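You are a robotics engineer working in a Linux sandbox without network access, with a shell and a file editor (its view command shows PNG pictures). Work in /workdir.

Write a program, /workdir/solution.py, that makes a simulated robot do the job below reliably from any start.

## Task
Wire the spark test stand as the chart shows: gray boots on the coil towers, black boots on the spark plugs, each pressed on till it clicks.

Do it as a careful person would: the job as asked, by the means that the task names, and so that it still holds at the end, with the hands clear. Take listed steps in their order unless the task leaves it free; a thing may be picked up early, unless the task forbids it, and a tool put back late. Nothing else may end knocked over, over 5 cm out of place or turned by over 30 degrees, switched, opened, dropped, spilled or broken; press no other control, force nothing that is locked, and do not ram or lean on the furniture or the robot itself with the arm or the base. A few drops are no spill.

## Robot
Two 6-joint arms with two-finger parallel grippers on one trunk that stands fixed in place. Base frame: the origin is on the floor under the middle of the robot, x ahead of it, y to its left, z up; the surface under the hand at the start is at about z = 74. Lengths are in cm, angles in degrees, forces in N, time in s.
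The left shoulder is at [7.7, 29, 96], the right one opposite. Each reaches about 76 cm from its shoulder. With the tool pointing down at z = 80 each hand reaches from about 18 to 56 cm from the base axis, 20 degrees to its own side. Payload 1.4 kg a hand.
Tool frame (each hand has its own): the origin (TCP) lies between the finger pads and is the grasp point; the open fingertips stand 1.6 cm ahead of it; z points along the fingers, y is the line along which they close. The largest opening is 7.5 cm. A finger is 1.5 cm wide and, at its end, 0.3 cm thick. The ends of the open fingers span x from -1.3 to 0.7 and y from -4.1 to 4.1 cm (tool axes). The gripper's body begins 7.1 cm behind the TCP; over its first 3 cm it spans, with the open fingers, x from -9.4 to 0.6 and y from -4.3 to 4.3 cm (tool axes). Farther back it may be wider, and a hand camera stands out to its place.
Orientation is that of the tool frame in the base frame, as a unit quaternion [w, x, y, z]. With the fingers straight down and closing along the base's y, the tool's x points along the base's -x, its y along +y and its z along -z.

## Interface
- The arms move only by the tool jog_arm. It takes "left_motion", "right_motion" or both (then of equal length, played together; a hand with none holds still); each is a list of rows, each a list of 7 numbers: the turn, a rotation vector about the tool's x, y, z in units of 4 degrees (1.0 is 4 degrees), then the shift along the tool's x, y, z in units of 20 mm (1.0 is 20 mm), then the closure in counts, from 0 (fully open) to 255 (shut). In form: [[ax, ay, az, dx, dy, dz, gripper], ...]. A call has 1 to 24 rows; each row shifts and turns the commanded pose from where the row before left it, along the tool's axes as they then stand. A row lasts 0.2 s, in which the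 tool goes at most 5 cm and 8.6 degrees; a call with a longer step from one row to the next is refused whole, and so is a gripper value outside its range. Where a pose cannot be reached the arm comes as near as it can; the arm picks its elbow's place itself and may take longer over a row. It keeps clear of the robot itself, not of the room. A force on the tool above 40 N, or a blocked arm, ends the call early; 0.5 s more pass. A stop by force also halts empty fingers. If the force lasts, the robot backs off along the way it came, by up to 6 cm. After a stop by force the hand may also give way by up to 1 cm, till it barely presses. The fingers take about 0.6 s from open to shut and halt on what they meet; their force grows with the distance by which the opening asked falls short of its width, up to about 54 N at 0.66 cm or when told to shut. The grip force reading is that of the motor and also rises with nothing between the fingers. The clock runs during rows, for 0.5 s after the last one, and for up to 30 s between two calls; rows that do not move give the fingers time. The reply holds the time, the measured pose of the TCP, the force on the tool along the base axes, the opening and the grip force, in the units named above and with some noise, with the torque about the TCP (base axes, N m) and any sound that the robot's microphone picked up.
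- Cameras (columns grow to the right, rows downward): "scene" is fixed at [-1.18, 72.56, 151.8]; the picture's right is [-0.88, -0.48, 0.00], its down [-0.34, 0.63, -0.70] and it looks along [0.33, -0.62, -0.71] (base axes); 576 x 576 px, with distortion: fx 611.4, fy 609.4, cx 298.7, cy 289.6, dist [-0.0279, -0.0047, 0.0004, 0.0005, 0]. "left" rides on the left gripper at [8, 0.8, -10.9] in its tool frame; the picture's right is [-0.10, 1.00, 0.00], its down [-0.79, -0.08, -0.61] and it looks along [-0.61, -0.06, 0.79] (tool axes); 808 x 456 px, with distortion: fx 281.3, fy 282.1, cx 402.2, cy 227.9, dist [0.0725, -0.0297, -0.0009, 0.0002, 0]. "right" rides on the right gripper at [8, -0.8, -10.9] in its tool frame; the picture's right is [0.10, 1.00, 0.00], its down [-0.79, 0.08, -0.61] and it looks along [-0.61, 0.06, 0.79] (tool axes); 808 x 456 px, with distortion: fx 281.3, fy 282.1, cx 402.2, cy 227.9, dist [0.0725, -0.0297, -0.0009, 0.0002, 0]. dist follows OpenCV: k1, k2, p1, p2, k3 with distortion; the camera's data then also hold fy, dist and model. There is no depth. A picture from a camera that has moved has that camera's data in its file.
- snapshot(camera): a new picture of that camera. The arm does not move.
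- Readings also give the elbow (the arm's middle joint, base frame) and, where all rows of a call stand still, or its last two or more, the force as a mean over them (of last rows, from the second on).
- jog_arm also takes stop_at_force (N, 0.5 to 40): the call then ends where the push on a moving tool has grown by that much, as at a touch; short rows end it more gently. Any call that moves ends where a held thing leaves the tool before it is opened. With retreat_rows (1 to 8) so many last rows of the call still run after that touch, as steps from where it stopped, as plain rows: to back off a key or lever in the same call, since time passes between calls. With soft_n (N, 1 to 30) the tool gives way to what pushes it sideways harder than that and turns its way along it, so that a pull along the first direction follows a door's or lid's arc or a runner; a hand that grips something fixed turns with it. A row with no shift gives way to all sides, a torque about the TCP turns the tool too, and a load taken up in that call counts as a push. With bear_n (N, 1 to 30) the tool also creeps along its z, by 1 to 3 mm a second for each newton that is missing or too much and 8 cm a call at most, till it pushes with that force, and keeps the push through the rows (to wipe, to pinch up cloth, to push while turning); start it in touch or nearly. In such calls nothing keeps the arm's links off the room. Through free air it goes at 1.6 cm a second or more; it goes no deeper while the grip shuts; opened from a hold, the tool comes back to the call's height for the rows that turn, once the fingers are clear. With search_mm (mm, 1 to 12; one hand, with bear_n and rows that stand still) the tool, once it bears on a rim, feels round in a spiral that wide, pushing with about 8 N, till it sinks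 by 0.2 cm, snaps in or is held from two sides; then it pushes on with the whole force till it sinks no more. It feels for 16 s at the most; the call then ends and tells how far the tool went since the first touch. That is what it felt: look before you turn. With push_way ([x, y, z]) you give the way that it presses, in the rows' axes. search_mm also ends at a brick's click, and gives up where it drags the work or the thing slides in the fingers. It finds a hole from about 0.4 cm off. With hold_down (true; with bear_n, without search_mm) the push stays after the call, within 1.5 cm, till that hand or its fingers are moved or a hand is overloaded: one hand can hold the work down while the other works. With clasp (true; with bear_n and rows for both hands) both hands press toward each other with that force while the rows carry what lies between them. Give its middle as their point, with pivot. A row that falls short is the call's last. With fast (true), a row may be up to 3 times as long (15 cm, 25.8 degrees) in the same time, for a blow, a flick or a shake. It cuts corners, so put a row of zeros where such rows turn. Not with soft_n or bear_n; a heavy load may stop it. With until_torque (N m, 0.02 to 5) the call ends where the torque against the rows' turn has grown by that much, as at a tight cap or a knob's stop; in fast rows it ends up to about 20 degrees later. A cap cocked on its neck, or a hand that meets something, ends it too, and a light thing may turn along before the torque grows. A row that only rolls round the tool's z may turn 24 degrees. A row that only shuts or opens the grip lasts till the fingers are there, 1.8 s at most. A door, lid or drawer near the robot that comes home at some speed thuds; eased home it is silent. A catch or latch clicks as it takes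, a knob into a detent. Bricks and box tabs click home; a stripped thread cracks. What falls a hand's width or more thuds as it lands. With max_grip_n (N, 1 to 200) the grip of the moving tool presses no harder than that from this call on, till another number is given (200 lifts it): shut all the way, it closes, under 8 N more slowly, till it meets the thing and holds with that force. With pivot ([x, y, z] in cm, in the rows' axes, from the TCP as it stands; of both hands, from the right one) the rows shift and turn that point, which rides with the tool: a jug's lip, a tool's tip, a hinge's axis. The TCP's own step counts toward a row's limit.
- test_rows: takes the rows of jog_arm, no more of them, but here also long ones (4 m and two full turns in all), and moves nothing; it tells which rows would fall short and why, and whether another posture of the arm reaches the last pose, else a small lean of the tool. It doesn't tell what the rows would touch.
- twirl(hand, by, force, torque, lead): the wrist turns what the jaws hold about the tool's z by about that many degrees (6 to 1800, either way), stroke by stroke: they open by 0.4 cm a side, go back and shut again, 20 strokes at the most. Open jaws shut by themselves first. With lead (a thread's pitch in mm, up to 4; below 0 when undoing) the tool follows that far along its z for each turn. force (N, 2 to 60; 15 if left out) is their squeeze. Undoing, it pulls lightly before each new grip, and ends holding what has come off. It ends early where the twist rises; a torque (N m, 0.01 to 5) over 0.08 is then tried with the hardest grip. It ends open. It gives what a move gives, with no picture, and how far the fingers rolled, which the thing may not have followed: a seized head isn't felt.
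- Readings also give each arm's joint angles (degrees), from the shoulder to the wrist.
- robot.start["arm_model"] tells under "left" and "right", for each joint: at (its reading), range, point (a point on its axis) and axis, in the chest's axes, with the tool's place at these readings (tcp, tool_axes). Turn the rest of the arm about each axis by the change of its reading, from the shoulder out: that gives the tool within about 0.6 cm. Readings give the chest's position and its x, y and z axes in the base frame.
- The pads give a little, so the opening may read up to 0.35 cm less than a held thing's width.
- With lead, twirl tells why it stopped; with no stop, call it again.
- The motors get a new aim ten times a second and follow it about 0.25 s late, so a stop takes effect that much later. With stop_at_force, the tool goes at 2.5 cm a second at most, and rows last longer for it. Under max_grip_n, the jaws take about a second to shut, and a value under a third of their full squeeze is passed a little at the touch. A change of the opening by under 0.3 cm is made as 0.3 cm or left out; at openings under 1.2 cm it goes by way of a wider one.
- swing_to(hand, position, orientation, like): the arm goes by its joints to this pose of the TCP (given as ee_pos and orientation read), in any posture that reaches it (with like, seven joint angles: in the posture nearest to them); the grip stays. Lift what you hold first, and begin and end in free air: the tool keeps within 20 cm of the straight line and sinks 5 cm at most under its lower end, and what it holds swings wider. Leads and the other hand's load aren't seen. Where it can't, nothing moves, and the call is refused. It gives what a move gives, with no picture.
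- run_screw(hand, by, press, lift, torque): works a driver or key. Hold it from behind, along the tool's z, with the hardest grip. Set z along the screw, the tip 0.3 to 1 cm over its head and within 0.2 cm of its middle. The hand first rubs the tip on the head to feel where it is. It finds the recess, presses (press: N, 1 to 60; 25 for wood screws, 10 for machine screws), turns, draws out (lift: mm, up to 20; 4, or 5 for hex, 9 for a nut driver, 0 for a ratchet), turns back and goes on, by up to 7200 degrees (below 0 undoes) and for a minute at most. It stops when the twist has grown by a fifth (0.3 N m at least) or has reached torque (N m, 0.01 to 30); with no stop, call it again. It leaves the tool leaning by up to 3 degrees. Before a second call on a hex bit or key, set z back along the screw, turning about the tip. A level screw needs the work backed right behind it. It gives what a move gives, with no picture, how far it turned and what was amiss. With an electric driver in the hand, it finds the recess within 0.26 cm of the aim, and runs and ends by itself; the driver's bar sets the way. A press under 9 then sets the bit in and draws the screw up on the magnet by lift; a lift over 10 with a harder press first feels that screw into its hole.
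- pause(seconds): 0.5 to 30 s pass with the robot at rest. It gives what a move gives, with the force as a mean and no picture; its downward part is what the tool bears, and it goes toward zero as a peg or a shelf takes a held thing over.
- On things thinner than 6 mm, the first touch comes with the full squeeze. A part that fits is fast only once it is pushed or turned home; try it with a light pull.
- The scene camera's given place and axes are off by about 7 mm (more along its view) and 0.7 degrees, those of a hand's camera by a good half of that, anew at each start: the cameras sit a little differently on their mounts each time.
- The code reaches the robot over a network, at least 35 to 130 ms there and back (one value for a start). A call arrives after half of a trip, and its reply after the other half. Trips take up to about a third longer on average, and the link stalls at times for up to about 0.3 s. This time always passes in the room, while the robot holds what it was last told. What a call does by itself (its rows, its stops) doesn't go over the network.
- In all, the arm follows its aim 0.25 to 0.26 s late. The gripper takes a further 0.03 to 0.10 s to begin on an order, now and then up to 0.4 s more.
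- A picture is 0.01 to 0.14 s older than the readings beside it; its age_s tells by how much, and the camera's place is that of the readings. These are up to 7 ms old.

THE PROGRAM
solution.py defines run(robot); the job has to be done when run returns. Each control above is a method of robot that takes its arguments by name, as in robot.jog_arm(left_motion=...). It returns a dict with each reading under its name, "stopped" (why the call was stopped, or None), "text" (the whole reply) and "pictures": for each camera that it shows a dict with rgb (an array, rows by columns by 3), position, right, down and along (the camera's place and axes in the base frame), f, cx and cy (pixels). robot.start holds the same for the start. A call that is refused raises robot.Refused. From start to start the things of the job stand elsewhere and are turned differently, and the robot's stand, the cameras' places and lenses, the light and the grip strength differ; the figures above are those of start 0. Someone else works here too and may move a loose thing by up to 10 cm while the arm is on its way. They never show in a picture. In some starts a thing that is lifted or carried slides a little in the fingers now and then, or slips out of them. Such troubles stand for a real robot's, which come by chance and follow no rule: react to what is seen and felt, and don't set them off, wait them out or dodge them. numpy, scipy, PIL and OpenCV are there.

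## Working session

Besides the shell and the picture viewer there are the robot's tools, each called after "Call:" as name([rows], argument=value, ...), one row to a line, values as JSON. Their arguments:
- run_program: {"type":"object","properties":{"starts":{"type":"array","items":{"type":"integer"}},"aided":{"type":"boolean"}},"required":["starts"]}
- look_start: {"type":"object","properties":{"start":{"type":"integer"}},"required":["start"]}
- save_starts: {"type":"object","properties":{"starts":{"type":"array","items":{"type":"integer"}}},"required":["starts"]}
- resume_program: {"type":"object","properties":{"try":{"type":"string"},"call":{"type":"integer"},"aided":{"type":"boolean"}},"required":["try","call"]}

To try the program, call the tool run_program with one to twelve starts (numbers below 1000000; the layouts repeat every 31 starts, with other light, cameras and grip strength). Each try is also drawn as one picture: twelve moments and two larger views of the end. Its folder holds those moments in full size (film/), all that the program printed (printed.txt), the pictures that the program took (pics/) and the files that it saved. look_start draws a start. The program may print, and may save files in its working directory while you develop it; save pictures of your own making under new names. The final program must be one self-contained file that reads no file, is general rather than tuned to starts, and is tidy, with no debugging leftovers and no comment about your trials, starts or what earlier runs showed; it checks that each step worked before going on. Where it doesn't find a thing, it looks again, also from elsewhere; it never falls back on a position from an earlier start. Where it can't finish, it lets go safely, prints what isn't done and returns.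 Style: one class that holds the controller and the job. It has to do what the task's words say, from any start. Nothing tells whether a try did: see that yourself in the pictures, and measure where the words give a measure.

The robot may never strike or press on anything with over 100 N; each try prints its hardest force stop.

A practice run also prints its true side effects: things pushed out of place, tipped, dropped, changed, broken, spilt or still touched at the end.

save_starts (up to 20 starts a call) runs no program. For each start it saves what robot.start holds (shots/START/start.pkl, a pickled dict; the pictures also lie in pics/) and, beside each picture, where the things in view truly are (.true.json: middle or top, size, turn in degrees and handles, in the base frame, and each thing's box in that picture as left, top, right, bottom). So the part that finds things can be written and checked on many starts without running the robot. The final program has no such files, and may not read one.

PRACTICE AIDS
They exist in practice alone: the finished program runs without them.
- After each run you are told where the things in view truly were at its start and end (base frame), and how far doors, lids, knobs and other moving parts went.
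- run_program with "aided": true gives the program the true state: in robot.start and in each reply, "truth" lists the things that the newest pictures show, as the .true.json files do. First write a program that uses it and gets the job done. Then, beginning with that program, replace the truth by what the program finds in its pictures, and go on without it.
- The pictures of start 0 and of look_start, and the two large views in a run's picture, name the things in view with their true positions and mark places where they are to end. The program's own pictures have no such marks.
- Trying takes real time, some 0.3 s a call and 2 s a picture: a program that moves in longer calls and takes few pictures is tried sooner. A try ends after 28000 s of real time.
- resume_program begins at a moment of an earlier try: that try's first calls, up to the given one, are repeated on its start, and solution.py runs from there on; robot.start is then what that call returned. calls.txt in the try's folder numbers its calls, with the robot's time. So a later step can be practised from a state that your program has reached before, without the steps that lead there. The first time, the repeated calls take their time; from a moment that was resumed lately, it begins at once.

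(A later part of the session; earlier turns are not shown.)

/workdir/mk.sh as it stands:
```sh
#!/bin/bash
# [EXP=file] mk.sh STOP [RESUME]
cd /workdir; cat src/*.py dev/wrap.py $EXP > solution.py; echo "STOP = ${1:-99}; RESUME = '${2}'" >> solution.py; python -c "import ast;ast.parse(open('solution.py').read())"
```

```bash
cd /workdir && cat src/j_job.py
```

```text
# --------------------------------------------------------------------- job

WIRING = {"A": "3", "B": "2", "C": "1", "D": "6", "E": "4", "F": "7", "G": "8", "H": "5"}

# Each lead with the posts that its boots go to in turn. The towers are filled from the middle out. The hand can't
# get to a tower under a black boot, so some black boots wait on another plug, unclicked.
MOVES = "D:D3 E:E4 F:F5 G:G6 H:H G:8 F:7 D:6 H:5 C:C3 B:B2 A:A C:1 A:3"
HUNG = {"gray": 1.7, "black": 1.9}
PARKED = np.radians([-58, 5, 92, 80, 90, 0])
STAND_OFF = 1.3  # how far before a post a boot is brought to its height
ABOVE_ALL = 14.5
HANGING = 24.0  # held this high by one boot, a lead hangs clear of the table
TOUCH = 20.0  # the force at which a hand that comes down stops
AWKWARD, BLOCKED = 1.2, 5.0  # costs of a plan: from here on it is avoided, and from there on never tried
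SIDE_VIEWS = ((-4, 25, -90), (16, 25, -90), (14, 39, -90), (-4, 39, -90))  # x, y and heading, on the left
WIDER_VIEWS = ((-8, 6, 0), (-10, 22, -60), (-8, 48, -70), (10, 50, -70), (26, 34, -70))
DRAWS = ((-2.5, 0, 0), (-4, 0, 0), (-4, 3, 0), (-4, -3, 0), (-1, 4, 0), (-1, -4, 0), (-6, 0, 0))
TRIM_LIMIT = np.radians([1, 1, 1.2, 3.5, 3.5, 3.5])


class SparkStandWirer:
    """Wires the stand lead by lead. All poses are in the stand's frame; a step that fails raises RuntimeError."""

    def __init__(self, robot):
        self.robot, self.reply = robot, robot.start
        self.model, self.fixed, self.chart = stand_model(), stand_balls(), chart_balls(frame(origin=28 * X))
        self.errors, self.covariance, self.sightings = ERROR_MEAN.copy(), np.diag(ERROR_SPREAD ** 2), []
        self.aim = {hand: self.reading(hand) for hand in HANDS}
        self.nominal = {hand: inverse(self.aim[hand]) @ view_of(robot.start["pictures"][hand]).pose for hand in HANDS}
        self.mount = dict(self.nominal)
        self.offset = {hand: np.zeros(6) for hand in HANDS}  # true joint angles less read ones, as last seen
        self.trim = {hand: np.zeros(6) for hand in HANDS}  # commanded joint angles less those reached
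        self.counts = dict.fromkeys(HANDS, 0)
        self.adrift = set()  # hands whose commanded pose is known only roughly, since they were stopped
        self.hand = "left"
        self.held = None  # the boot in the fingers, in the tool's frame
        self.places, self.depths = {}, {}  # the post that each (lead, kind) is on; how deep on each post
        self.loose, self.cables = [], np.zeros((0, 4))  # boots and bits of cable on the table, as last seen
        self.lying, self.spurned = [], []  # the leads that were left on the table; where picks have failed
        self.trail = []  # the way that the held boot has come
        self.clicked = False

    # ---- arm control

    def reading(self, hand):
        axes = Rotation.from_quat(np.roll(self.reply[hand + "_orientation"], -1)).as_matrix()
        return frame(axes, self.reply[hand + "_ee_pos"])

    def gap(self):
        return self.reply[self.hand + "_finger_gap"]

    def joints(self):
        return joints_for(self.hand, self.reading(self.hand))[0]

    def joints_at(self, pose):
        return joints_for(self.hand, stand_pose(self.errors) @ pose, self.offset[self.hand])[0]

    def pose_at(self, joints):
        return inverse(stand_pose(self.errors)) @ chain(self.hand, joints + self.offset[self.hand])[0]

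    def tool(self):
        return self.pose_at(self.joints())

    def jog(self, rows, **options):
        """Play rows of turns and shifts; returns whether they ran through."""
        hand = self.hand
        for first in range(0, len(rows), 24):
            motion = [[*map(float, row), self.counts[hand]] for row in rows[first:first + 24]]
            self.reply = self.robot.jog_arm(**{hand + "_motion": motion}, **options)
            self.clicked |= "snap" in self.reply["text"]
            if self.reply["stopped"] or "out of reach" in self.reply["text"]:
                self.aim[hand], self.trim[hand] = self.reading(hand), np.zeros(6)
                self.adrift.add(hand)
                return False
        return True

    def anchor(self):
        """Give the commanded pose outright, so that it is known exactly again."""
        hand, aim = self.hand, self.aim[self.hand]
        with suppress(self.robot.Refused):
            self.reply = self.robot.swing_to(
                hand=hand, position=aim[:3, 3].tolist(), like=self.reply[hand + "_joint angles"],
                orientation=np.roll(Rotation.from_matrix(aim[:3, :3]).as_quat(), 1).tolist())
            self.adrift.remove(hand)

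    def drive(self, stops, stride=1.5, **options):
        """Command the arm through these joint angles."""
        hand, rows = self.hand, []
        for joints in joint_path(hand, [joints_for(hand, self.aim[hand])[0], *stops], stride):
            pose = chain(hand, np.clip(joints, *LIMITS.T))[0]
            rows.append(step_of(inverse(self.aim[hand]) @ pose) / np.repeat([np.radians(4), 2], 3))
            self.aim[hand] = pose
        return self.jog(rows + [np.zeros(6)], **options)

    def reach(self, goal, tolerance=0.15, tries=3, **options):
        """Bring the tool to a pose nearby, making up for the joints' sag and friction."""
        target, trim = self.joints_at(goal), self.trim
        for _ in range(tries):
            if not self.drive([target + trim[self.hand]], **options):
                return False
            miss = step_of(inverse(goal) @ self.tool())
            if np.linalg.norm(miss[3:]) < tolerance and np.linalg.norm(miss[:3]) < 0.03:
                break
            trim[self.hand] = np.clip(trim[self.hand] + 0.8 * (target - self.joints()), -TRIM_LIMIT, TRIM_LIMIT)
        return np.linalg.norm(miss[3:]) < 0.6

    def raised(self, pose, height):
        """Joint angles for a pose lifted by so much, and drawn toward the shoulder if the reach needs it."""
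        hand, based = self.hand, stand_pose(self.errors) @ frame(origin=height * Z) @ pose
        inward = unit((BASE * [1, HANDS[hand], 1] - based[:3, 3]) * [1, 1, 0])
        pulls = np.r_[0:25, -1:-12:-1] * (height > 0)
        joints, room = joints_for(hand, frame(origin=np.outer(pulls, inward)) @ based, self.offset[hand])
        return np.clip(joints[(np.minimum(room, 0.12) - 0.002 * abs(pulls)).argmax()], *(LIMITS + [0.05, -0.05]).T)

    def travel(self, goal, floor=ABOVE_ALL):
        """Go to a pose by the lowest clear way that keeps the tool above a floor."""
        hand = self.hand
        self.offset[hand] = joint_errors(self.errors, hand).copy()
        ends, balls, routes = (self.tool(), goal), self.obstacles(), []
        for rise in (0, 3, 6, 10, 15):
            stops = [self.raised(end, max(floor - end[2, 3], 0) + rise) for end in ends]
            poses = np.array([self.pose_at(joints) for joints in joint_path(hand, stops, 2.5)])
            low = np.maximum(floor - 1 - poses[:, 2, 3], 0)
            routes.append(((self.strain(hand, poses, self.gap(), balls, 1.5) + low).max() + 0.03 * rise, stops))
        self.follow([*min(routes, key=lambda route: route[0])[1], self.joints_at(goal)])
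        if hand in self.adrift and not self.held:
            self.anchor()

    def follow(self, stops):
        """Go through these joint angles in free air."""
        self.trail += [self.joints(), *stops]
        self.trim[self.hand] *= 0.3
        if not self.drive([joints + self.trim[self.hand] for joints in stops], 2.5 if self.held else 4.5):
            raise RuntimeError("the arm was stopped on its way")

    def use(self, hand):
        """Work with this hand; the other one is parked first."""
        if hand != self.hand:
            self.park()
            self.hand = hand

    def park(self):
        self.travel(self.pose_at(PARKED))

    def open_to(self, gap):
        counts = round(255 * (1 - gap / 7.5))
        if counts != self.counts[self.hand]:
            self.counts[self.hand] = counts
            self.jog([np.zeros(6)])

    # ---- seeing

    def picture(self):
        return view_of(self.robot.snapshot(camera=self.hand)["pictures"][self.hand])

    def look(self, view=None, gap=None, place=True):
        """A picture from the hand, placed on the stand; this also refines what is known of the arm's errors."""
        hand, view, mount = self.hand, view or self.picture(), self.mount[self.hand]
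        joints = joints_for(hand, view.pose @ inverse(self.nominal[hand]))[0]
        view.pose = mount
        view.hidden = grown(hand_mask(view, gap or self.gap()), 1)
        in_hand = covered(view, [boot_hull(self.held)] if self.held else [])
        view.pose = expected = self.pose_at(joints) @ mount
        if not place:
            return view
        boots = covered(view, [boot_hull(boot) for boot in self.mounted()])
        jacobian = camera_pose(self.errors, hand, joints, mount)[1]
        information = register(view, self.model, grown(view.hidden | view.red | in_hand | boots, 3), expected,
                               jacobian @ self.covariance @ jacobian.T + UNMODELLED,
                               widely=sum(seen.hand == hand for seen in self.sightings) < 6)
        if information is not None:
            self.sightings = [seen for seen in self.sightings[-70:]
                              if seen.hand != hand or np.abs(seen.joints - joints).max() > 0.08]
            self.sightings.append(SimpleNamespace(
                hand=hand, joints=joints, mount=mount, pose=view.pose,
                weight=information @ np.linalg.inv(4 * np.eye(6) + UNMODELLED @ information)))
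            self.errors, self.covariance = calibrate(self.errors, self.sightings)
            self.offset[hand] = joints_for(hand, stand_pose(self.errors) @ view.pose @ inverse(mount))[0] - joints
        return view

    def find_the_stand(self):
        """Find the stand roughly, from the hand that sees it best."""
        for attempt in range(4):
            found = []
            for self.hand in HANDS:
                if attempt:
                    self.drive([np.radians([30 - 12 * attempt, 12, 85, 95 - 12 * attempt, 90, 20 * attempt - 30])], 4.5)
                view = self.picture() if attempt else view_of(self.robot.start["pictures"][self.hand])
                pose, view.pose = view.pose, self.nominal[self.hand]
                blocked, view.pose = grown(hand_mask(view, self.gap()), 6) | view.red, pose
                found.append((*find_stand(view, self.model, blocked), self.hand))
            found.sort(key=lambda result: -result[1])
            stand, match, _ = found[0]
            if match > 0.65:
                self.errors[12:] = *stand[:3, 3], turn_of(stand[:3, :3])[2]
                self.covariance[12:, 12:] = np.diag([1, 1, 0.01, 0.003])
                return [hand for *_, hand in found]
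        raise RuntimeError("the stand wasn't found")

    def calibrate_hands(self):
        """Find each camera on its hand and each hand on the stand."""
        hands = self.find_the_stand()
        for self.hand in hands:
            first, gap = self.picture(), self.gap()
            self.travel(self.viewpoint([2, 21 * HANDS[self.hand], 0], -20 * HANDS[self.hand], 30), 22)
            self.open_to(OPENING["gray"])
            shots = [(first, gap), (self.picture(), self.gap())]
            self.mount[self.hand] = find_mount([(copy(view), gap) for view, gap in shots], self.nominal[self.hand])[0]
            for view, gap in shots:
                self.look(view, gap)
            self.park()

    def viewpoint(self, target, heading, distance):
        """A tool pose from which the hand's camera has a target well in view, looking about along a heading."""
        swing, pitch, lean, extra = np.array(list(itertools.product(
            range(-60, 61, 15), range(-10, 41, 10), (0, 15, -15), (-4, 0, 4)))).T
        axes = attitude(heading + swing, pitch, lean)
        eye = self.mount[self.hand][:3, 3] + (distance + extra)[:, None] * unit([-0.33, 0, 1])
        poses = frame(axes, target - (axes @ eye[:, :, None])[..., 0])
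        dislike = (swing / 60) ** 2 + ((pitch - 5) / 50) ** 2 + (lean / 40) ** 2 + (extra / 10) ** 2
        return poses[(self.strain(self.hand, poses, 3.5, self.obstacles(), 2.5) * 3 + dislike).argmin()]

    def survey(self, spots):
        """Look at each (place, heading, distance) and note the loose boots; returns the views."""
        views, boots = [], []
        for place, heading, distance in spots:
            self.travel(self.viewpoint(place, heading, distance))
            view = self.look(place=abs(place[1]) < 35)
            view.hidden |= grown(covered(view, [boot_hull(boot) for boot in self.mounted()]), 4)
            views.append(view)
            boots += loose_boots(view, distance + 14)
        self.loose = distinct([triangulated(boot, views) for boot in distinct(boots)])
        self.cables = np.zeros((0, 4))
        return views

    def mounted(self, but=None):
        return [boot_on(post, depth) for post, depth in self.depths.items() if post != but]

    # ---- planning

    def obstacles(self, but=None):
        """Balls for the chart, the stand and the boots on it, less one post and its boot."""
        balls = self.fixed
        if but:
            balls = balls[(np.linalg.norm(balls[:, 1:3] - tip_of(but)[1:], axis=1) > 0.01)]
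        return np.vstack([balls, self.chart] + [boot_balls(boot) for boot in self.mounted(but)])

    def strain(self, hand, poses, gap, balls, margin=0.6):
        """How near each tool pose comes to the arm's limits or to a collision: 0 is well clear, 2 or more touches."""
        shape, poses = poses.shape[:-2], poses.reshape(-1, 4, 4)
        based = stand_pose(self.errors) @ poses
        joints, room = joints_for(hand, based, joint_errors(self.errors, hand))
        misread = inverse(based[room.argmax()]) @ chain(hand, joints[room.argmax()])[0]
        corners = hand_corners(based, hand, gap)
        platform = np.minimum(platform_clearance(corners), platform_clearance(hand_corners(based @ misread, hand, gap)))
        heights = corners[..., 2] - TABLE
        return 2 * (shortfall(room, 0.14) + shortfall(platform - 0.1, margin)
                    + shortfall(ball_clearance(poses, gap, balls), margin)
                    + shortfall(heights.min(axis=1), margin / 2) + shortfall(heights[:, :8].min(axis=1), 3)).reshape(shape)

    def post_strain(self, hand, post, grips):
        """For each lean and grip: the strain of putting a boot on a post, or taking it off."""
        kind, balls = kind_of(post), self.obstacles(post)
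        width = 2 * PROFILE[kind][-1, 1] - 0.1
        on, off = (boot_on(post, d).pose @ ROLLS[:, None] @ grips for d in (SEATED[kind] + 0.2, -STAND_OFF))
        return np.maximum.reduce([self.strain(hand, on, OPENING[kind], balls), self.strain(hand, on, width, balls),
                                  self.strain(hand, off, width, balls)]) + 0.8 * LEANS[:, None] ** 2

    def finger_room(self, poses, boot):
        """For each sidestep and tool pose: the room that the open fingers have about a loose boot."""
< truncated lines 273-477 >
...     shifts = options * [1, 1, 0]
        moves = np.array([frame(about(2, part * options[:, 2]), tool[:3, 3] + part * shifts) @ frame(origin=-tool[:3, 3])
                          for part in (0.3, 0.65, 1)])
        outlines = lead.points[::4] @ np.swapaxes(moves[..., :3, :3], -1, -2) + moves[..., None, :3, 3]
        balls, retaken = self.obstacles(), moves[-1] @ lie @ frame(attitude(0, 15), [2.3, 0, 1])
        cost = (self.strain(self.hand, moves[1:] @ tool, 0.6, balls, 1.5).sum(axis=0)
                + np.minimum(self.strain(self.hand, retaken, 3.2, balls, 2.5), 4)
                + self.crowding(outlines, []).mean(axis=0) + self.crowding(outlines[-1], self.lying)
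                + 2 * shortfall(41 - abs(retaken[:, 1, 3]), 8)
                + (1 + unit(shifts) @ lie[:3, 0]) + 0.02 * np.linalg.norm(shifts, axis=1) + 0.2 * abs(options[:, 2]))
        way = moves[:, cost.argmin()] @ tool
        if apart(lead.points, self.chart[self.chart[:, 2] < 2]).min() < 2:  # drawn up from under the chart, which stays put
            way = frame(origin=np.outer((17, 13, 7, 0), Z)) @ [tool, *way]
        self.follow([self.joints_at(pose) for pose in (*way, frame(origin=-1.5 * Z) @ way[-1])])
        self.release()

    def draw(self, boot, shift):
        """Shift a loose boot a little, by the cable just behind it."""
        cable, gap, balls, plans = along(boot, np.linspace(-0.7, -2.3, 5)), OPENING["cable"], self.obstacles(), []
        pitch, lean = np.array(list(itertools.product(range(-16, 21, 3), (0, 8, -8)))).T
        poses = off_table(frame(boot_pose([0, 0, 0], heading_of(boot))[:3, :3] @ attitude(0, pitch, lean), cable[2]), gap, 0.3)
        moved = frame(origin=shift + 1.5 * Z) @ poses
        for hand in HANDS:
            cost = (self.strain(hand, poses, gap, balls) + self.strain(hand, moved, gap, balls) / 2
                    + (pitch / 60) ** 2 + (lean / 30) ** 2 + 0.3 * (hand != self.hand))
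            plans.append(SimpleNamespace(cost=cost.min(), hand=hand, pose=poses[cost.argmin()], cable=cable))
        plan = min(plans, key=lambda plan: plan.cost)
        self.use(plan.hand)
        self.pinch(boot, plan)
        self.drive([self.joints_at(frame(origin=shift - Z) @ self.tool())])
        self.release()

    def pull_off(self, source, post):
        """Take the boot off a post."""
        plan = self.approach(boot_on(source, self.depths[source]), source, post)
        self.reach(levelled(self.see_on(source)) @ plan.roll @ plan.grip)
        self.grip(self.see_on(source))
        if self.slide(source, boot_on(source, 0).pose @ plan.roll, -0.7, 38) > 0:
            self.held = None
            raise RuntimeError("the boot wouldn't come off")
        self.forget(source)
        self.trail = [self.joints()]

    def check_held(self):
        """Look, and see how the boot lies in the fingers now."""
        view = self.look()
        view.pose = self.mount[self.hand]
        seen = self.gap() > 0.7 and fit_held(view, self.held, self.gap())
        if not seen:
            raise RuntimeError("the boot has slipped")
        self.held = seen

    def grip_now(self):
        return inverse(levelled(self.held) @ frame(about(0, np.pi)))

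    def mouth(self, post):
        """Where the held boot's mouth is from a post's tip."""
        return apply(self.tool(), along(self.held, length_of(self.held.kind))) - tip_of(post)

    def slide(self, post, rolled, depth, most):
        """Push or pull the held boot along a post to a depth, with a force that grows while it sticks."""
        hand, force, at = self.hand, 1.0, self.mouth(post)[0]
        way = np.sign(depth - at)
        self.clicked = False
        while way * (depth - at) > 0 and force < (most if at > 0.45 or way < 0 else 9) and not (self.clicked and way > 0):
            goal = frame(origin=(at + 0.35 * way) * X) @ rolled @ self.grip_now()
            target = self.joints_at(goal)
            point = apply(stand_pose(self.errors), tip_of(post))
            push = yielding(hand, target, point, way * force * stand_pose(self.errors)[:3, 0])
            if not self.drive([target + self.trim[hand] + push]):
                break
            gained = way * (self.mouth(post)[0] - at)
            at += way * gained
            force = max(force + (max(1.6, 0.2 * force) if gained < 0.2 else min(4 * (0.4 - gained), 0.8)), 0)
            level = frame(origin=(way * gained - 0.35 * way) * X) @ goal
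            self.trim[hand] = np.clip(self.trim[hand] + 0.4 * (self.joints_at(level) - self.joints()),
                                      -TRIM_LIMIT, TRIM_LIMIT)
        self.drive([self.joints()])
        return self.mouth(post)[0]

    def way_in(self, post):
        """Tool poses that bring a hanging lead down before a tower, slewed so that it passes the robot's platform."""
        side, room, y = side_of(post), self.errors[12] - PLATFORM[1, 0], tip_of(post)[1]
        slew, y = np.arccos(min((room - 6.5) / 16.5, 1)), y + side * np.interp(room, [15, 18], [12, 4])
        return [boot_pose([-6, *place], -side * angle) @ self.grip_now() for angle, *place in (
            (max(slew, 1.0), 26 * side, HANGING), (slew, y, HANGING), (slew, y, 9))]

    def lay_down(self, side, roll=0.0):
        """Lay the held lead on a free spot; rolled far enough, it comes to lie on its other side."""
        spots = np.array(list(itertools.product(range(-7, 18, 2), side * np.arange(22, 39, 4), -side * np.radians([90, 70, 110, 45]))))
        poses, grip = boot_pose(np.c_[spots[:, :2], np.full(len(spots), 3 if roll else 1.6)], spots[:, 2]), self.grip_now()
        outline = np.array([(x, y * side, 0, 1) for x in range(-16, 6, 2) for y in (-2, 1.5, 5)])
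        low = poses @ frame(about(0, roll)) @ grip
        high = frame(origin=(HANGING - 3 - grip[2, 3] / 2) * Z + (11 if roll else 2) * side * poses[:, :3, 1]) @ low
        retaken = poses @ frame(attitude(0, 15), [2, 0, 1])
        strain = sum(self.strain(self.hand, ends, 3.2, self.obstacles(), 1.0) for ends in (low, high, retaken))
        best = (strain + self.crowding(outline @ np.swapaxes(poses, 1, 2), self.lying)
                + 0.01 * np.hypot(spots[:, 0] + 3, abs(spots[:, 1]) - 26)).argmin()
        self.travel(high[best], HANGING - 2)
        self.follow([self.joints_at(pose) for pose in (frame(origin=-7 * Z) @ high[best], low[best])])
        self.release()

    def release(self):
        """Open the fingers and draw the hand back."""
        self.held = None
        self.open_to(3.2)
        self.reach(self.tool() @ frame(origin=-2.5 * Z), 1)
        self.reach(frame(origin=3 * Z) @ self.tool(), 1)

    def line_up(self, post, rolled, shift):
        """Bring the held boot's mouth just before a post's tip, so much above it; returns whether it is there."""
        self.reach(frame(origin=-STAND_OFF * X) @ rolled @ self.grip_now(), 0.3, 2)
        for _ in range(3):
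            self.reach(frame(origin=-0.6 * X) @ rolled @ self.grip_now(), 0.1, 4)
            self.check_held()
            miss = np.linalg.norm(self.mouth(post)[1:] - [0, shift])
            if miss < 0.17:
                break
        return miss < 0.35

    def put(self, post, home):
        """Carry the held boot to a post and press it on: till it clicks, or only so far that it hangs there."""
        kind = self.held.kind
        roll = ROLLS[self.post_strain(self.hand, post, self.grip_now()[None]).argmin()]
        rolled = boot_on(post, 0).pose @ roll
        before = frame(origin=-STAND_OFF * X) @ rolled @ self.grip_now()
        if kind == "black":
            self.travel(lifted(before, rolled, 3))
        else:
            self.travel(before, 0)
        self.check_held()
        for shift in (0, 0.2, -0.2, 0.4, -0.4):
            shifted = frame(origin=shift * Z) @ rolled
            if not self.line_up(post, shifted, shift):
                self.trim[self.hand] *= 0
                continue
            reached = self.slide(post, shifted, 3.2 if home else HUNG[kind], 38 if home else 17)
            if self.clicked or (not home and reached > 0.8):
                self.depths[post] = SEATED[kind] if self.clicked else reached
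                break
            self.slide(post, shifted, -0.5, 25)
        else:
            raise RuntimeError("the boot wouldn't go on")
        self.held = None
        self.open_to(OPENING[kind])
        self.reach(lifted(self.tool(), rolled, 5), 1)

    # ---- the job

    def fetch(self, post):
        """Bring a loose lead before a tower. One that lies awkwardly or upside down is first laid down anew."""
        side = side_of(post)
        for patience in (4, 3, 2, 1, 0):
            lead = self.find_lead(post)
            upside_down = patience > 1 and "gray" in lead.boots and wing_of(lead) != side
            if not upside_down and self.bother(lead, post) < AWKWARD + 2 * (patience < 2):
                self.pick_up(lead.boots["gray"], post)
                first, *rest = self.way_in(post)
                self.travel(first, HANGING)
                return self.follow([self.joints_at(pose) for pose in rest])
            pinch = self.plan_pinch(lead)
            if self.bother(lead, None) > pinch.cost + (AWKWARD if upside_down else 0.4):
                self.tow(lead, pinch)
            else:
                self.pick_up(lead.boots["gray"], None, -0.35 * side * upside_down)
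                self.lay_down(side, 1.3 * side * upside_down)
        raise RuntimeError("no lead could be laid ready")

    def take_black(self, lead, post):
        """Pick up the black boot of a lead that is on its tower. If it lies awkwardly, it is first drawn aside."""
        def trouble(shift):
            flat = SimpleNamespace(kind="black", pose=boot_pose(along(boot, 2.1) * [1, 1, 0] + shift + 0.88 * Z, heading_of(boot)))
            others = np.vstack([other.points for other in self.lying] + [99 * X])
            return self.plan(flat, None, post).cost + 2 * shortfall(apart(along(flat, np.arange(-3.0, 6)), others).min(), 2.5)

        for patience in (2, 1, 0):
            boot = self.find_black(lead)
            self.loose = [other for other in self.loose if other is not boot]
            cost = self.plan(boot, None, post).cost + 1.5 * is_propped(boot)
            if cost < 1 or not patience:
                break
            least, shift = min((trouble(shift) + 0.06 * np.linalg.norm(shift), shift) for shift in DRAWS)
            if least > cost - 0.3:
                break
            self.draw(boot, shift)
        self.pick_up(boot, post)

    def move(self, lead, post):
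        """Bring one of a lead's boots to a post."""
        kind, source = kind_of(post), self.places.get((lead, kind_of(post)))
        if post in self.depths and post != source:
            raise RuntimeError("another boot is still on that post")
        if source:
            self.pull_off(source, post)
        elif kind == "black" and (lead, "gray") in self.places:
            self.take_black(lead, post)
        elif kind == "gray" and (lead, "black") not in self.places:
            self.fetch(post)
        else:
            raise RuntimeError("the gray boot isn't on its tower")
        try:
            self.put(post, post in (lead, WIRING[lead]))
        except RuntimeError:
            if source and self.gap() > 0.7:
                self.put(source, False)
                self.places[lead, kind] = source
            raise
        self.places[lead, kind] = post
        self.see_on(post)

    def take_off(self, lead):
        """Lay a lead that is on the stand by one boot only back on the table."""
        posts = [post for (name, _), post in self.places.items() if name == lead]
        if len(posts) == 1:
            self.pull_off(posts[0], None)
            self.follow([self.joints_at(pose) for pose in self.way_in(posts[0])[::-1]])
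            self.lay_down(side_of(lead))

    def let_go(self):
        """Put what the hand holds back where it came from, and lift the hand clear."""
        if self.held and self.gap() > 0.12:
            self.drive([joints + self.trim[self.hand] for joints in self.trail[::-1]], 2.5)
        self.release()

    def attempt(self, tries, step, *arguments):
        """Try a step so many times at most; returns whether it worked."""
        for _ in range(tries):
            try:
                step(*arguments)
                return True
            except (RuntimeError, self.robot.Refused) as trouble:
                print(f"{' '.join((step.__name__, *arguments))}: {trouble}")
                self.let_go()
        return False

    def wire(self, lead, posts):
        """Take a lead's boots to these posts in turn. A fresh lead that gives trouble is begun again."""
        done = 0
        for _ in range(3):
            while done < len(posts) and self.attempt(2, self.move, lead, posts[done]):
                done += 1
            if done == len(posts):
                return
            if done == 1 and posts[0] in TOWERS:
                self.attempt(2, self.take_off, lead)
                done = int((lead, "gray") in self.places)

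    def inspect(self):
        """Look along the stand, and note how deep each boot sits or that it is gone."""
        sights = {post: [] for post in self.depths}
        for y in (-12, -6, 0, 6, 12):
            self.use("left" if self.errors[13] + y > 0 else "right")
            self.travel(self.viewpoint([1, y, 6], 0, 21), 17)
            view = self.look()
            for post in sights:
                if abs(tip_of(post)[1] - y) < 9:
                    expected = boot_on(post, self.depths[post])
                    boot = fit_boot(view, expected)
                    depth = along(boot, length_of(boot.kind))[0] - tip_of(post)[0]
                    sights[post].append((boot.merit, depth, post_is_bare(view, expected)))
        for post, seen in sights.items():
            merit, depth, _ = max(seen)
            if merit > 0.7:
                self.depths[post] = depth
            elif all(bare for *_, bare in seen):
                self.forget(post)

    def undone(self):
        """Each lead and post where the boot isn't home."""
        return [(lead, post) for lead, plug in WIRING.items() for post in (lead, plug)
                if self.places.get((lead, kind_of(post))) != post or self.depths[post] < SEATED[kind_of(post)] - 0.4]

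    def run(self):
        if self.attempt(2, self.calibrate_hands):
            for lead, posts in (entry.split(":") for entry in MOVES.split()):
                self.wire(lead, posts)
            self.attempt(2, self.inspect)
            for lead, post in self.undone():
                self.attempt(2, self.move, lead, post)
            self.attempt(3, self.park)
        missing = ", ".join(f"the {kind_of(post)} boot of lead {lead} on {post}" for lead, post in self.undone())
        print(f"Not done: {missing}." if missing else "All leads are wired.")


def run(robot):
    SparkStandWirer(robot).run()
```

```bash
cd /workdir && sed -n 270,480p src/j_job.py
```

```text
    def finger_room(self, poses, boot):
        """For each sidestep and tool pose: the room that the open fingers have about a loose boot."""
        gap, poses = OPENING[boot.kind], poses.reshape(-1, 4, 4)
        clutter = np.vstack([self.cables] + [boot_balls(other) for other in self.loose
                                             if np.linalg.norm(along(other, 0.5) - along(boot, 0.5)) > 1.1])
        return np.array([np.minimum(ball_clearance(poses @ frame(origin=step * Y), gap, clutter), 0.6 - abs(step))
                         for step in SIDESTEPS])

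    def table_strain(self, hand, boot, grips, lean):
        """For each lean and grip: the strain of taking a loose boot."""
        rolled, gap = levelled(boot) @ ROLLS[:, None], OPENING[boot.kind]
        poses, balls = rolled @ grips, self.obstacles()
        return (self.strain(hand, poses, gap, balls) + self.strain(hand, lifted(poses, rolled, 4.5), gap, balls) / 2
                + np.minimum(0.3 * shortfall(self.finger_room(poses, boot).max(axis=0), 0.4), 1.5).reshape(poses.shape[:2])
                + (1.5 + 10 * abs(lean)) * (LEANS[:, None] - lean) ** 2)

    def plan(self, boot, source, post, hands=HANDS, lean=0.0):
        """The hand, lean and grip that suit taking a boot and, if one is given, putting it on a post.

        The cost leaves out what the post alone would cost.
        """
        (grips, dislike), plans, least = grip_choices(boot.kind, either_way=not (source or post)), [], np.inf
        for hand in hands:
            ahead = dislike + (self.post_strain(hand, post, grips).min(axis=0) if post else 0)
            cost = self.post_strain(hand, source, grips) if source else self.table_strain(hand, boot, grips, lean)
            cost, least = cost + ahead + 0.15 * (hand != self.hand), min(least, ahead.min())
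            roll, grip = np.unravel_index(cost.argmin(), cost.shape)
            plans.append(SimpleNamespace(cost=cost.min(), hand=hand, roll=ROLLS[roll], grip=grips[grip]))
        best = min(plans, key=lambda plan: plan.cost)
        best.cost -= least
        return best

    def plan_pinch(self, lead):
        """Where the present hand best takes a lead by its cable."""
        (poses, nodes, dislike), gap, balls = pinch_choices(lead), OPENING["cable"], self.obstacles()
        poses = off_table(poses, gap, 0.3)
        clutter = np.vstack([np.c_[other.points, GIRTH] for other in [lead] + self.lying])
        cost = (dislike + self.strain(self.hand, poses, gap, balls, 1.2) + self.failures_at(lead.points[nodes])
                + self.strain(self.hand, frame(origin=4 * Z) @ poses, gap, balls, 1.2) / 2
                + np.minimum(0.5 * shortfall(ball_clearance(poses, gap, clutter), 0.6), 3))
        best = cost.argmin()
        return SimpleNamespace(cost=cost[best], pose=poses[best], cable=lead.points[nodes[best] - 2:nodes[best] + 3])

    def crowding(self, outlines, leads):
        """For each set of points on the table: how near it comes to these leads, to fixed things or to the table's edge."""
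        balls = self.obstacles()
        taken = KDTree(np.vstack([balls[balls[:, 2] < 5, :2]] + [lead.points[:, :2] for lead in leads]))
        return (6 * shortfall(taken.query(outlines[..., :2])[0], 3).mean(axis=-1)
                + 6 * shortfall(outlines[..., 0].min(axis=-1) + 14, 4))

    def failures_at(self, points):
        return np.sum([np.linalg.norm(points - spot, axis=-1) < 2 for spot in self.spurned], axis=0)

    def bother(self, lead, post):
        """How hard it is to take a lead by its gray boot and, if one is given, put that on a post."""
        gray = lead.boots.get("gray")
        if not gray:
            return BLOCKED
        return self.plan(gray, None, post).cost + 0.7 * self.failures_at(along(gray, 2.0)) + 4 * max(0.8 - gray.merit, 0)

    # ---- finding boots

    def find_lead(self, post):
        """The loose lead that is best taken next to a tower: on top of the others, and most in the way."""
        def dislike(lead):
            return (min(self.bother(lead, post), 2) / 2 + 3 * sum(max(beneath(lead, other), 0) for other in leads)
                    + 0.06 * apart(lead.points, tip_of(post)[None] - 7 * X).min() + self.failures_at(lead.points).max() / 2
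                    + 1.5 * (len(lead.boots) < 2) + 3 * ("gray" not in lead.boots))

        near = side_of(post)
        fixed_ends = np.array([along(boot, -1.0) for boot in self.mounted()] + [99 * X])
        for side, spots in ((near, SIDE_VIEWS), (near, WIDER_VIEWS), (-near, SIDE_VIEWS)):
            self.use("left" if side > 0 else "right")
            views = self.survey([([x, y * side, 0], heading * side, 28) for x, y, heading in spots])
            chart, match = find_chart(views)
            if match > 0.75:
                self.chart = chart_balls(chart)
            leads = traced_leads(views, [boot for boot in self.loose if boot.merit > 0.55])
            choices = [lead for lead in leads if np.linalg.norm(lead.points[:, None] - fixed_ends, axis=2).min() > 1.5]
            if choices:
                best = min(choices, key=dislike)
                self.lying = [lead for lead in leads if lead is not best]
                return best
        raise RuntimeError("no loose lead was found")

    def find_black(self, lead):
        """The loose black boot whose cable runs toward that of a lead's gray boot."""
        tower = self.places[lead, "gray"]
        tip, side = tip_of(tower), side_of(tower)
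        self.use("left" if side > 0 else "right")
        junction, bend = np.array([-5.5, tip[1] + 7 * side, 1]), np.array([-15, tip[1] + 2.5 * side, 1])
        foreign = [other.boots["black"] for other in self.lying if "black" in other.boots]

        def misfit(boot):
            known = any(np.linalg.norm(along(boot, 0.0) - along(other, 0.0)) < 1.5 for other in foreign)
            return (np.linalg.norm(along(boot, -10.0) - bend) + 0.5 * np.linalg.norm(along(boot, 0.0) - junction)
                    + 9 * known + 10 * max(0.8 - boot.merit, 0))

        for looks in (((0, 0), (3, -60)), ((-7, -40), (7, 20)), ((-3, -90), (-9, 20))):
            self.survey([(junction + [1.5, shift * side, 0], heading * side, 23) for shift, heading in looks])
            boots = [boot for boot in self.loose if boot.kind == "black" and misfit(boot) < 14]
            if boots:
                return min(boots, key=misfit)
        raise RuntimeError("the black boot wasn't found")

    def see_on(self, post):
        """The boot that hangs or sits on a post, as it shows from here."""
        view, expected = self.look(), boot_on(post, self.depths[post], (4, 5, 0.35, 0.3, 0.2))
        boot = fit_boot(view, expected)
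        if boot.merit < 0.4 and not post_is_bare(view, expected):
            return expected
        mouth = along(boot, length_of(boot.kind)) - tip_of(post)
        if boot.merit < 0.4 or np.linalg.norm(mouth[1:]) > 0.7:
            self.forget(post)
            raise RuntimeError(f"the boot has come off {post}")
        self.depths[post] = mouth[0]
        return boot

    def forget(self, post):
        self.places = {boot: place for boot, place in self.places.items() if place != post}
        del self.depths[post]

    # ---- handling boots

    def approach(self, boot, source, post, lean=0.0):
        """Open the hand above a boot, on the table or on a source post, so that it can go on to another post."""
        plan = self.plan(boot, source, post, HANDS, lean)
        if plan.cost > BLOCKED:
            raise RuntimeError("the hand can't get at the boot")
        self.use(plan.hand)
        self.open_to(OPENING[boot.kind])
        rolled = levelled(boot) @ plan.roll
        self.travel(lifted(rolled @ plan.grip, rolled, 5))
        return plan

    def squeeze(self, least, most):
        """Shut the fingers; returns whether they press on something of such a width."""
        self.open_to(0)
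        return least < self.gap() < most and self.reply[self.hand + "_gripper_force"] > 15

    def grip(self, boot):
        before = carried(inverse(self.tool()), boot)
        if along(before, STATION[boot.kind])[2] > 1.6:
            raise RuntimeError("the fingers didn't get down beside the boot")
        if not self.squeeze(0.8, 2.3):
            raise RuntimeError("the fingers missed the boot")
        self.held, self.trail = gripped(before), [self.joints()]

    def pick_up(self, boot, post, lean=0.0):
        """Take a boot from the table, finding it anew on the way down."""
        self.spurned.append(along(boot, 2.0))
        plan = self.approach(boot, None, post, lean)
        propped = is_propped(boot)
        for height in (2.2, 0, None):
            view = self.look()
            seen = fit_boot(view, loosened(boot, 3, 0.2) if propped else on_table(view, boot, 0.3))
            if seen.merit > 0.5 and (not height or shade_fits(view, seen, 0.1)):
                self.loose = [carried(frame(origin=along(seen, 1.5) - along(boot, 1.5)), other) for other in self.loose]
                boot = seen
            elif not behind_cable(view, boot):
                raise RuntimeError("the boot isn't where it was seen")
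            if height:
                self.cables = cable_balls(view, boot)
                plan = self.plan(boot, None, post, [self.hand], lean)
                if plan.cost > BLOCKED:
                    raise RuntimeError("the hand can't get at the boot")
            if height is not None:
                rolled = levelled(boot) @ plan.roll
                room = self.finger_room(rolled @ plan.grip, boot)[:, 0]
                goal = rolled @ plan.grip @ frame(origin=SIDESTEPS[(room - 0.3 * abs(SIDESTEPS)).argmax()] * Y)
                self.reach(off_table(lifted(goal, rolled, height), self.gap(), 0.15), stop_at_force=TOUCH)
        self.grip(boot)
        self.follow([self.joints_at(lifted(self.tool(), rolled, 4))])
        if self.gap() < 0.8:
            raise RuntimeError("the boot has slipped")
        self.spurned.pop()

    def pinch(self, boot, plan):
        """Take a boot's lead by its cable and lift that a little."""
        if plan.cost > BLOCKED:
            raise RuntimeError("the hand can't get at the lead")
        self.spurned.append(plan.cable[2])
        self.open_to(OPENING["cable"])
        self.travel(frame(origin=4 * Z) @ plan.pose)
        view, shifts = self.look(), np.outer(np.arange(-1.5, 1.51, 0.1), unit(plan.pose[:3, 1] * [1, 1, 0]))
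        misfit = np.nan_to_num(off_cable(view, plan.cable + shifts[:, None]), nan=0.5) @ [0.1, 0.25, 0.3, 0.25, 0.1]
        best = (misfit + 0.1 * (shifts ** 2).sum(axis=1)).argmin()
        if misfit[best] > 0.4:
            raise RuntimeError("the cable isn't where it was seen")
        goal = frame(origin=shifts[best]) @ plan.pose
        self.reach(frame(origin=0.8 * Z) @ goal, 0.2)
        sunk = frame(origin=(-1.2 if plan.cable[2, 2] < 0.5 else -0.5) * Z) @ goal
        self.drive([self.joints_at(sunk) + self.trim[self.hand]], stop_at_force=TOUCH)
        self.drive([self.joints()])
        if not self.squeeze(0.12, 1.0):
            raise RuntimeError("the fingers missed the cable")
        self.held, self.trail = carried(inverse(self.tool()), boot), [self.joints()]
        self.follow([self.joints_at(frame(origin=2.5 * Z) @ self.tool())])
        self.spurned.pop()

    def tow(self, lead, plan):
        """Drag a lead along the table by its cable, to where its gray boot is easier to take."""
        self.pinch(next(iter(lead.boots.values())), plan)
        tool, lie = self.tool(), levelled(lead.boots["gray"]) if "gray" in lead.boots else lie_of(lead)
        options = np.array(list(itertools.product(range(-18, 13, 2), range(-20, 21, 2), np.radians([0, 15, -15, 30, -30]))))
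        options = options[np.hypot(options[:, 0], options[:, 1]) > 5]
        shifts = options * [1, 1, 0]
        moves = np.array([frame(about(2, part * options[:, 2]), tool[:3, 3] + part * shifts) @ frame(origin=-tool[:3, 3])
                          for part in (0.3, 0.65, 1)])
        outlines = lead.points[::4] @ np.swapaxes(moves[..., :3, :3], -1, -2) + moves[..., None, :3, 3]
```

```bash
cd /workdir && ./mk.sh 99 && time python dev/smoke.py 23 12 8 36 2>&1 | tail -15
```

```text
== op 0 D->D c0 t0 real 1798214469
    # LEAD look 0 g[-5.36 13.91  1.07] yaw-113 up2 m1.04 wing 1 ends 2 others 3
4.249943256378174
== op 1 D->3 c0 t0 real 1798214473
== op 2 D->6 c0 t0 real 1798214474
{('D', 'gray'): 'D', ('D', 'black'): '6'} {'D': 1.75, '6': 2.200000000000001}
    # LAY (1,)
    # PINCHPLAN cost 0.93 [29.44 25.51  1.8 ] y29 l-0 p36
    # PINCH look 1
    # LAY (1, 1.3)
    # NOTE c0 look 0 None
== op 3 inspect look 1
    # INSPECT 
[('A', 'A'), ('A', '3'), ('B', 'B'), ('B', '2'), ('C', 'C'), ('C', '1'), ('D', 'D'), ('D', '6'), ('E', 'E'), ('E', '4'), ('F', 'F'), ('F', '7'), ('G', 'G'), ('G', '8'), ('H', 'H'), ('H', '5')]
real	0m7.875s
user	0m7.448s
sys	0m0.618s
```

Call:
run_program(starts=[84,87,43,73])

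```text
start 84: the program ran to its end; ended at 582 s after 355 calls; force stops 0; side effects: ht lead b is still touched; ht lead is still touched; picture: runs/026_start84/film.png
truly, at the start (base frame, cm): red ignition lead middle [27.7, 16.6, 75.1]; gray boot middle [23.1, 7.7, 75.0], turned 147.0 degrees; black boot middle [27.4, 6.1, 74.8], turned 162.0 degrees; red ignition lead middle [29.7, -30.5, 74.5]; gray boot middle [22.6, -23.3, 75.0], turned 48.0 degrees; black boot middle [26.0, -20.5, 74.9], turned 129.0 degrees; red ignition lead middle [30.7, 30.8, 74.5]; gray boot middle [31.5, 20.8, 75.0], turned -164.0 degrees; black boot middle [35.8, 21.6, 74.9], turned 53.0 degrees; red ignition lead middle [37.7, -41.4, 74.5]; gray boot middle [32.2, -32.9, 75.1], turned -106.0 degrees; black boot middle [35.0, -31.3, 74.9], turned -157.0 degrees; red ignition lead middle [46.8, 23.1, 74.5]; gray boot middle [45.7, 13.0, 75.0], turned 32.0 degrees; black boot middle [49.9, 13.1, 74.9], turned 8.0 degrees; red ignition lead middle [50.1, -45.1, 74.9]
truly, at the end (base frame, cm): red ignition lead middle [36.4, 42.7, 74.6]; gray boot middle [38.6, 32.5, 75.1], turned 89.0 degrees; black boot middle [45.2, 36.3, 74.9], turned 104.0 degrees; red ignition lead middle [29.7, -30.5, 74.5]; gray boot middle [22.6, -23.3, 75.0], turned 57.0 degrees; black boot middle [26.2, -20.4, 74.9], turned 48.0 degrees; red ignition lead middle [28.7, 29.8, 74.7]; gray boot middle [26.5, 20.0, 75.0], turned 4.0 degrees; black boot middle [31.6, 19.4, 74.9], turned 3.0 degrees; red ignition lead middle [37.7, -41.4, 74.5]; gray boot middle [32.2, -32.9, 75.1], turned -89.0 degrees; black boot middle [35.0, -31.3, 74.9], turned -163.0 degrees; red ignition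 lead middle [46.8, 23.1, 74.5]; gray boot middle [45.7, 13.0, 75.0], turned 32.0 degrees; black boot middle [49.9, 13.1, 74.9], turned 8.0 degrees; red ignition lead middle [50.1, -45.1, 75.0]
move D 3: the fingers missed the cable
move D 3: the fingers missed the cable
move D 3: the fingers missed the cable
move D 3: the fingers missed the cable
move D 3: the fingers missed the cable
move D 3: the fingers missed the cable
move E 4: the fingers missed the cable
op 10 t 582.3 real 1265 1 on

start 87: the program ran to its end; ended at 1040 s after 646 calls; force stops 0; side effects: ht lead b is still touched; ht lead is still touched; picture: runs/026_start87/film.png
truly, at the start (base frame, cm): red ignition lead middle [27.2, 39.2, 74.6]; gray boot middle [24.1, 28.7, 75.0], turned 178.0 degrees; black boot middle [33.7, 30.0, 75.0], turned -76.0 degrees; red ignition lead middle [22.2, -30.1, 74.5]; gray boot middle [21.2, -20.0, 75.0], turned 10.0 degrees; black boot middle [25.6, -20.1, 74.9], turned 18.0 degrees; red ignition lead middle [48.8, 20.7, 74.8]; gray boot middle [45.3, 11.9, 75.1], turned 155.0 degrees; red ignition lead middle [30.5, -36.2, 74.5]; gray boot middle [32.5, -26.2, 75.0], turned -6.0 degrees; black boot middle [36.7, -27.5, 74.9], turned 1.0 degrees; red ignition lead middle [30.6, 32.7, 74.5]; gray boot middle [35.2, 22.9, 75.0], turned 47.0 degrees; black boot middle [41.9, 30.8, 74.9], turned -118.0 degrees; red ignition lead middle [46.3, -27.6, 74.5]; gray boot middle [47.4, -17.6, 75.0], turned -1.0 degrees
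truly, at the end (base frame, cm): red ignition lead middle [35.0, 45.7, 74.5]; gray boot middle [40.9, 37.0, 75.1], turned 133.0 degrees; black boot middle [45.5, 42.9, 74.9], turned -119.0 degrees; red ignition lead middle [21.4, -11.1, 80.3]; gray boot middle [30.8, -7.0, 77.8], turned 53.0 degrees; black boot middle [28.6, -20.0, 75.8], turned -156.0 degrees; red ignition lead middle [48.4, 27.8, 74.9]; gray boot middle [46.5, 17.2, 75.1], turned 160.0 degrees; black boot middle [54.7, 19.9, 74.9], turned -157.0 degrees; red ignition lead middle [24.6, -0.7, 82.8]; gray boot middle [30.8, -3.0, 77.8], turned -41.0 degrees; black boot middle [36.7, 1.0, 84.4], turned 87.0 degrees; red ignition lead middle [23.8, 4.5, 81.9]; gray boot middle [30.8, 1.0, 77.8], turned -6.0 degrees; black boot middle [36.0, 5.0, 84.4], turned -91.0 degrees; red ignition lead middle [46.3, -27.6, 74.5]
move D 3: the fingers missed the cable
move D 3: the fingers missed the cable
move D 3: the fingers missed the cable
move D 3: the fingers missed the cable
move E 4: the fingers missed the cable
move E 4: the fingers missed the cable
move F 5: the fingers missed the cable
op 14 t 1039.8 real 2134 5 on

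start 43: the program ran to its end; ended at 1135 s after 712 calls; force stops 0; side effects: none; picture: runs/026_start43/film.png
truly, at the start (base frame, cm): red ignition lead middle [32.8, 26.2, 74.5]; gray boot middle [30.6, 17.9, 75.0], turned -4.0 degrees; black boot middle [32.9, 15.2, 74.9], turned 156.0 degrees; red ignition lead middle [27.6, -29.2, 74.5]; gray boot middle [25.4, -19.4, 75.0], turned 17.0 degrees; black boot middle [29.8, -18.9, 74.9], turned 25.0 degrees; red ignition lead middle [38.4, 38.7, 74.5]; gray boot middle [35.6, 29.0, 75.0], turned 15.0 degrees; black boot middle [40.0, 28.2, 74.9], turned 133.0 degrees; red ignition lead middle [37.2, -35.2, 74.5]; gray boot middle [36.7, -25.1, 75.0], turned 8.0 degrees; black boot middle [41.1, -25.3, 74.9], turned 16.0 degrees; red ignition lead middle [64.4, 25.4, 74.8]; gray boot middle [57.0, 18.8, 75.0], turned 142.0 degrees; black boot middle [58.6, 16.9, 74.9], turned 129.0 degrees; red ignition lead middle [51.8, -28.7, 74.5]
truly, at the end (base frame, cm): red ignition lead middle [29.6, 5.6, 82.5]; gray boot middle [35.8, 6.0, 77.8], turned 23.0 degrees; black boot middle [41.1, 10.0, 84.4], turned 106.0 degrees; red ignition lead middle [29.5, 3.7, 82.6]; gray boot middle [35.8, 2.0, 77.8], turned 129.0 degrees; black boot middle [41.7, 6.0, 84.4], turned 89.0 degrees; red ignition lead middle [38.4, 38.7, 74.5]; gray boot middle [35.6, 29.0, 75.0], turned 2.0 degrees; black boot middle [40.0, 28.2, 74.9], turned 82.0 degrees; red ignition lead middle [29.3, -6.0, 81.5]; gray boot middle [35.8, -2.0, 77.8], turned -74.0 degrees; black boot middle [41.7, -6.0, 84.4], turned 87.0 degrees; red ignition lead middle [64.4, 25.4, 74.8]; gray boot middle [57.0, 18.8, 75.0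], turned 142.0 degrees; black boot middle [58.6, 16.9, 74.9], turned 129.0 degrees; red ignition lead middle [29.3, -10.0, 81.6]
move F 5: the arm was stopped on its way
move H H: the boot isn't where it was seen
move H H: the boot isn't where it was seen
move D 6: the boot has come off 3
move D 6: the black boot wasn't found
move D 6: the black boot wasn't found
move D 6: the black boot wasn't found
op 17 t 1134.6 real 1857 8 on

start 73: the program ran to its end; ended at 1878 s after 1375 calls; force stops 1, the hardest at 40 N; side effects: none; picture: runs/026_start73/film.png
truly, at the start (base frame, cm): red ignition lead middle [22.0, 54.6, 74.5]; gray boot middle [23.9, 44.7, 75.0], turned 102.0 degrees; black boot middle [28.2, 46.0, 74.9], turned -160.0 degrees; red ignition lead middle [32.4, -3.7, 74.5]; gray boot middle [25.0, 3.2, 75.0], turned 60.0 degrees; black boot middle [27.6, 5.6, 74.9], turned -147.0 degrees; red ignition lead middle [39.6, 63.6, 74.5]; gray boot middle [37.0, 53.9, 75.0], turned 23.0 degrees; black boot middle [41.3, 53.2, 74.9], turned 103.0 degrees; red ignition lead middle [45.3, -3.3, 75.0]; gray boot middle [43.4, 6.2, 75.1], turned -161.0 degrees; black boot middle [45.5, 6.8, 74.9], turned -170.0 degrees; red ignition lead middle [49.9, 63.4, 74.5]; gray boot middle [46.8, 53.8, 75.0], turned 20.0 degrees; black boot middle [51.1, 52.9, 74.9], turned 101.0 degrees; red ignition lead middle [55.1, 0.5, 74.5]
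truly, at the end (base frame, cm): red ignition lead middle [29.8, 26.7, 82.6]; gray boot middle [35.8, 31.0, 77.8], turned -19.0 degrees; black boot middle [41.7, 23.1, 84.4], turned 92.0 degrees; red ignition lead middle [29.3, 19.3, 82.4]; gray boot middle [35.8, 23.0, 77.8], turned 93.0 degrees; black boot middle [41.7, 19.0, 84.3], turned -84.0 degrees; red ignition lead middle [29.3, 40.4, 82.1]; gray boot middle [35.8, 35.0, 77.8], turned 89.0 degrees; black boot middle [41.7, 43.0, 84.4], turned 95.0 degrees; red ignition lead middle [29.4, 15.3, 82.2]; gray boot middle [35.8, 19.0, 77.8], turned 96.0 degrees; black boot middle [41.7, 15.0, 84.4], turned 88.0 degrees; red ignition lead middle [29.7, 41.1, 81.9]; gray boot middle [35.8, 39.0, 77.8], turned 89.0 degrees; black boot middle [41.7, 39.0, 84.4], turned 93.0 degrees; red ignition lead middle [30.3, 27.3, 82.8]
move H H: the fingers missed the cable
move H H: the fingers missed the cable
move F 7: the boot wouldn't go on
move C 3: the arm was stopped on its way
All leads are wired.
op 24 t 1877.8 real 3474 16 on
```

```bash
cd /workdir && cat dev/lg.py && python dev/lg.py 026 84 0,1,2 | cut -c1-220 | head -70
```

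```text
# lg.py run start ops [kinds]   kinds: letters l(ook) t(ravel) r(each) p(lan) h(eld) b(oot) s(lide) S(slide in full) o(loose) q(squeeze)
import sys,re
def ids(a): return [k for x in a.split(',') for k in (range(int(x.split('-')[0]),int(x.split('-')[-1])+1))]
run,start,ops=int(sys.argv[1]),sys.argv[2],ids(sys.argv[3]); K=sys.argv[4] if len(sys.argv)>4 else 'hbsv'
op=-1; sl=[]
def sq(l): return re.sub(r'\[ ','[',re.sub(r' +',' ',l.strip())).replace('. ',' ').replace(' ]',']')
def flush():
    if sl and 's' in K: print('    ',' '.join(sl))
    sl.clear()
for l in open(f'/workdir/runs/{run:03d}_start{start}/log.txt'):
    m=re.match(r'== op (\d+)',l)
    if m: flush(); op=int(m[1])
    if op not in ops: continue
    if re.search(r"None \['stops so far[^']*'\]", l): continue
    w=l.split()
    if not w: continue
    if re.match(r'c\d+$',w[0]):
        if 'S' in K: print(sq(l))
        m=re.search(r'mouth \[(.*?)\].*F \[(.*?)\]',l); x=[float(v) for v in m[1].split()]; F=[float(v) for v in m[2].split(',')]
        sl.append(f'{x[0]:.2f}/{-F[0]:.0f}'+(f'({x[1]:.1f},{x[2]:.1f})' if max(abs(x[1]),abs(x[2]))>0.2 else '')); continue
    key={'look':'l','travel':'t','reach':'r','plan':'p','held':'h','boot':'b','slide':'s','loose':'o','squeeze':'q','seen':'v','follow':'f'}.get(w[0])
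    if w[0]=='!!' and 'snap' in l: sl.append('SNAP'); continue
    flush()
    if key=='s':
        if 's' in K: sl.append(sq(l))
    elif key is None:
        if not l.startswith(('  File','    ','Traceback')) or w[0] in('!!','#'): print(sq(l)[:150])
    elif key in K: print('  ',sq(l)[:330 if key=='o' else 170])
flush()
== op 0 D->D c10 t17 real 23
# LEAD look 8 g[-8.44 13.59 0.78] yaw-106 up3 m1.04 wing 1 ends 2 others 3
   boot g[-8.09 13.63 1.04] yaw-105 up5 m1.04
   held moved 0.06 grip [1.88 0.02 0.99] y-0 l0 p11 mouth [-1.3 2.25 3.74]
   held moved 0.02 grip [1.89 0.03 0.99] y-0 l0 p11 mouth [-0.63 1.9 3.66]
     slide D 3.2 -0.12/2 0.45/3 0.68/4 0.80/1 0.89/2 0.99/6 1.11/8 1.21/4 1.60/8 1.70/11 1.80/11 1.89/11 1.98/12 2.13/18 SNAP 2.58/20 2.10/-2
   seen D g[-0.39 2.02 3.73] yaw-0 up-1 m1.04 mouth [1.71 0 -0.08]
== op 1 D->3 c56 t89 real 169
# BLACK look 16 b[-2.63 14.69 1.73] yaw40 up-10 m0.97
# DRAW b[-2.63 14.69 1.73] yaw40 up-10 m0.97 (-2.5, 0, 0)
# PINCH look 17
# NOTE c67 look 17 the fingers missed the cable
== op 2 D->3 c70 t114 real 219
# BLACK look 19 b[-2.67 14.77 2.42] yaw41 up-4 m0.94
# DRAW b[-2.67 14.77 2.42] yaw41 up-4 m0.94 (-2.5, 0, 0)
# PINCH look 20
# NOTE c81 look 20 the fingers missed the cable
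   seen D g[-0.4 2.02 3.74] yaw-0 up-1 m1.04 mouth [1.7 -0 -0.07]
   seen D g[-0.43 2.02 3.78] yaw-0 up-2 m1.04 mouth [1.67 0 -0.03]
   boot g[-0.43 2.02 3.78] yaw-0 up-2 m1.04
     slide D -0.7 1.44/-4 1.31/-2 1.23/-5 1.14/-5 1.12/-8 1.07/-6 0.99/-8 0.87/-8
!! call 98 None ['heard: pop']
     -2.25/-1(0.8,-0.2) -1.98/0(0.8,-0.1)
# LAY (1,)
```

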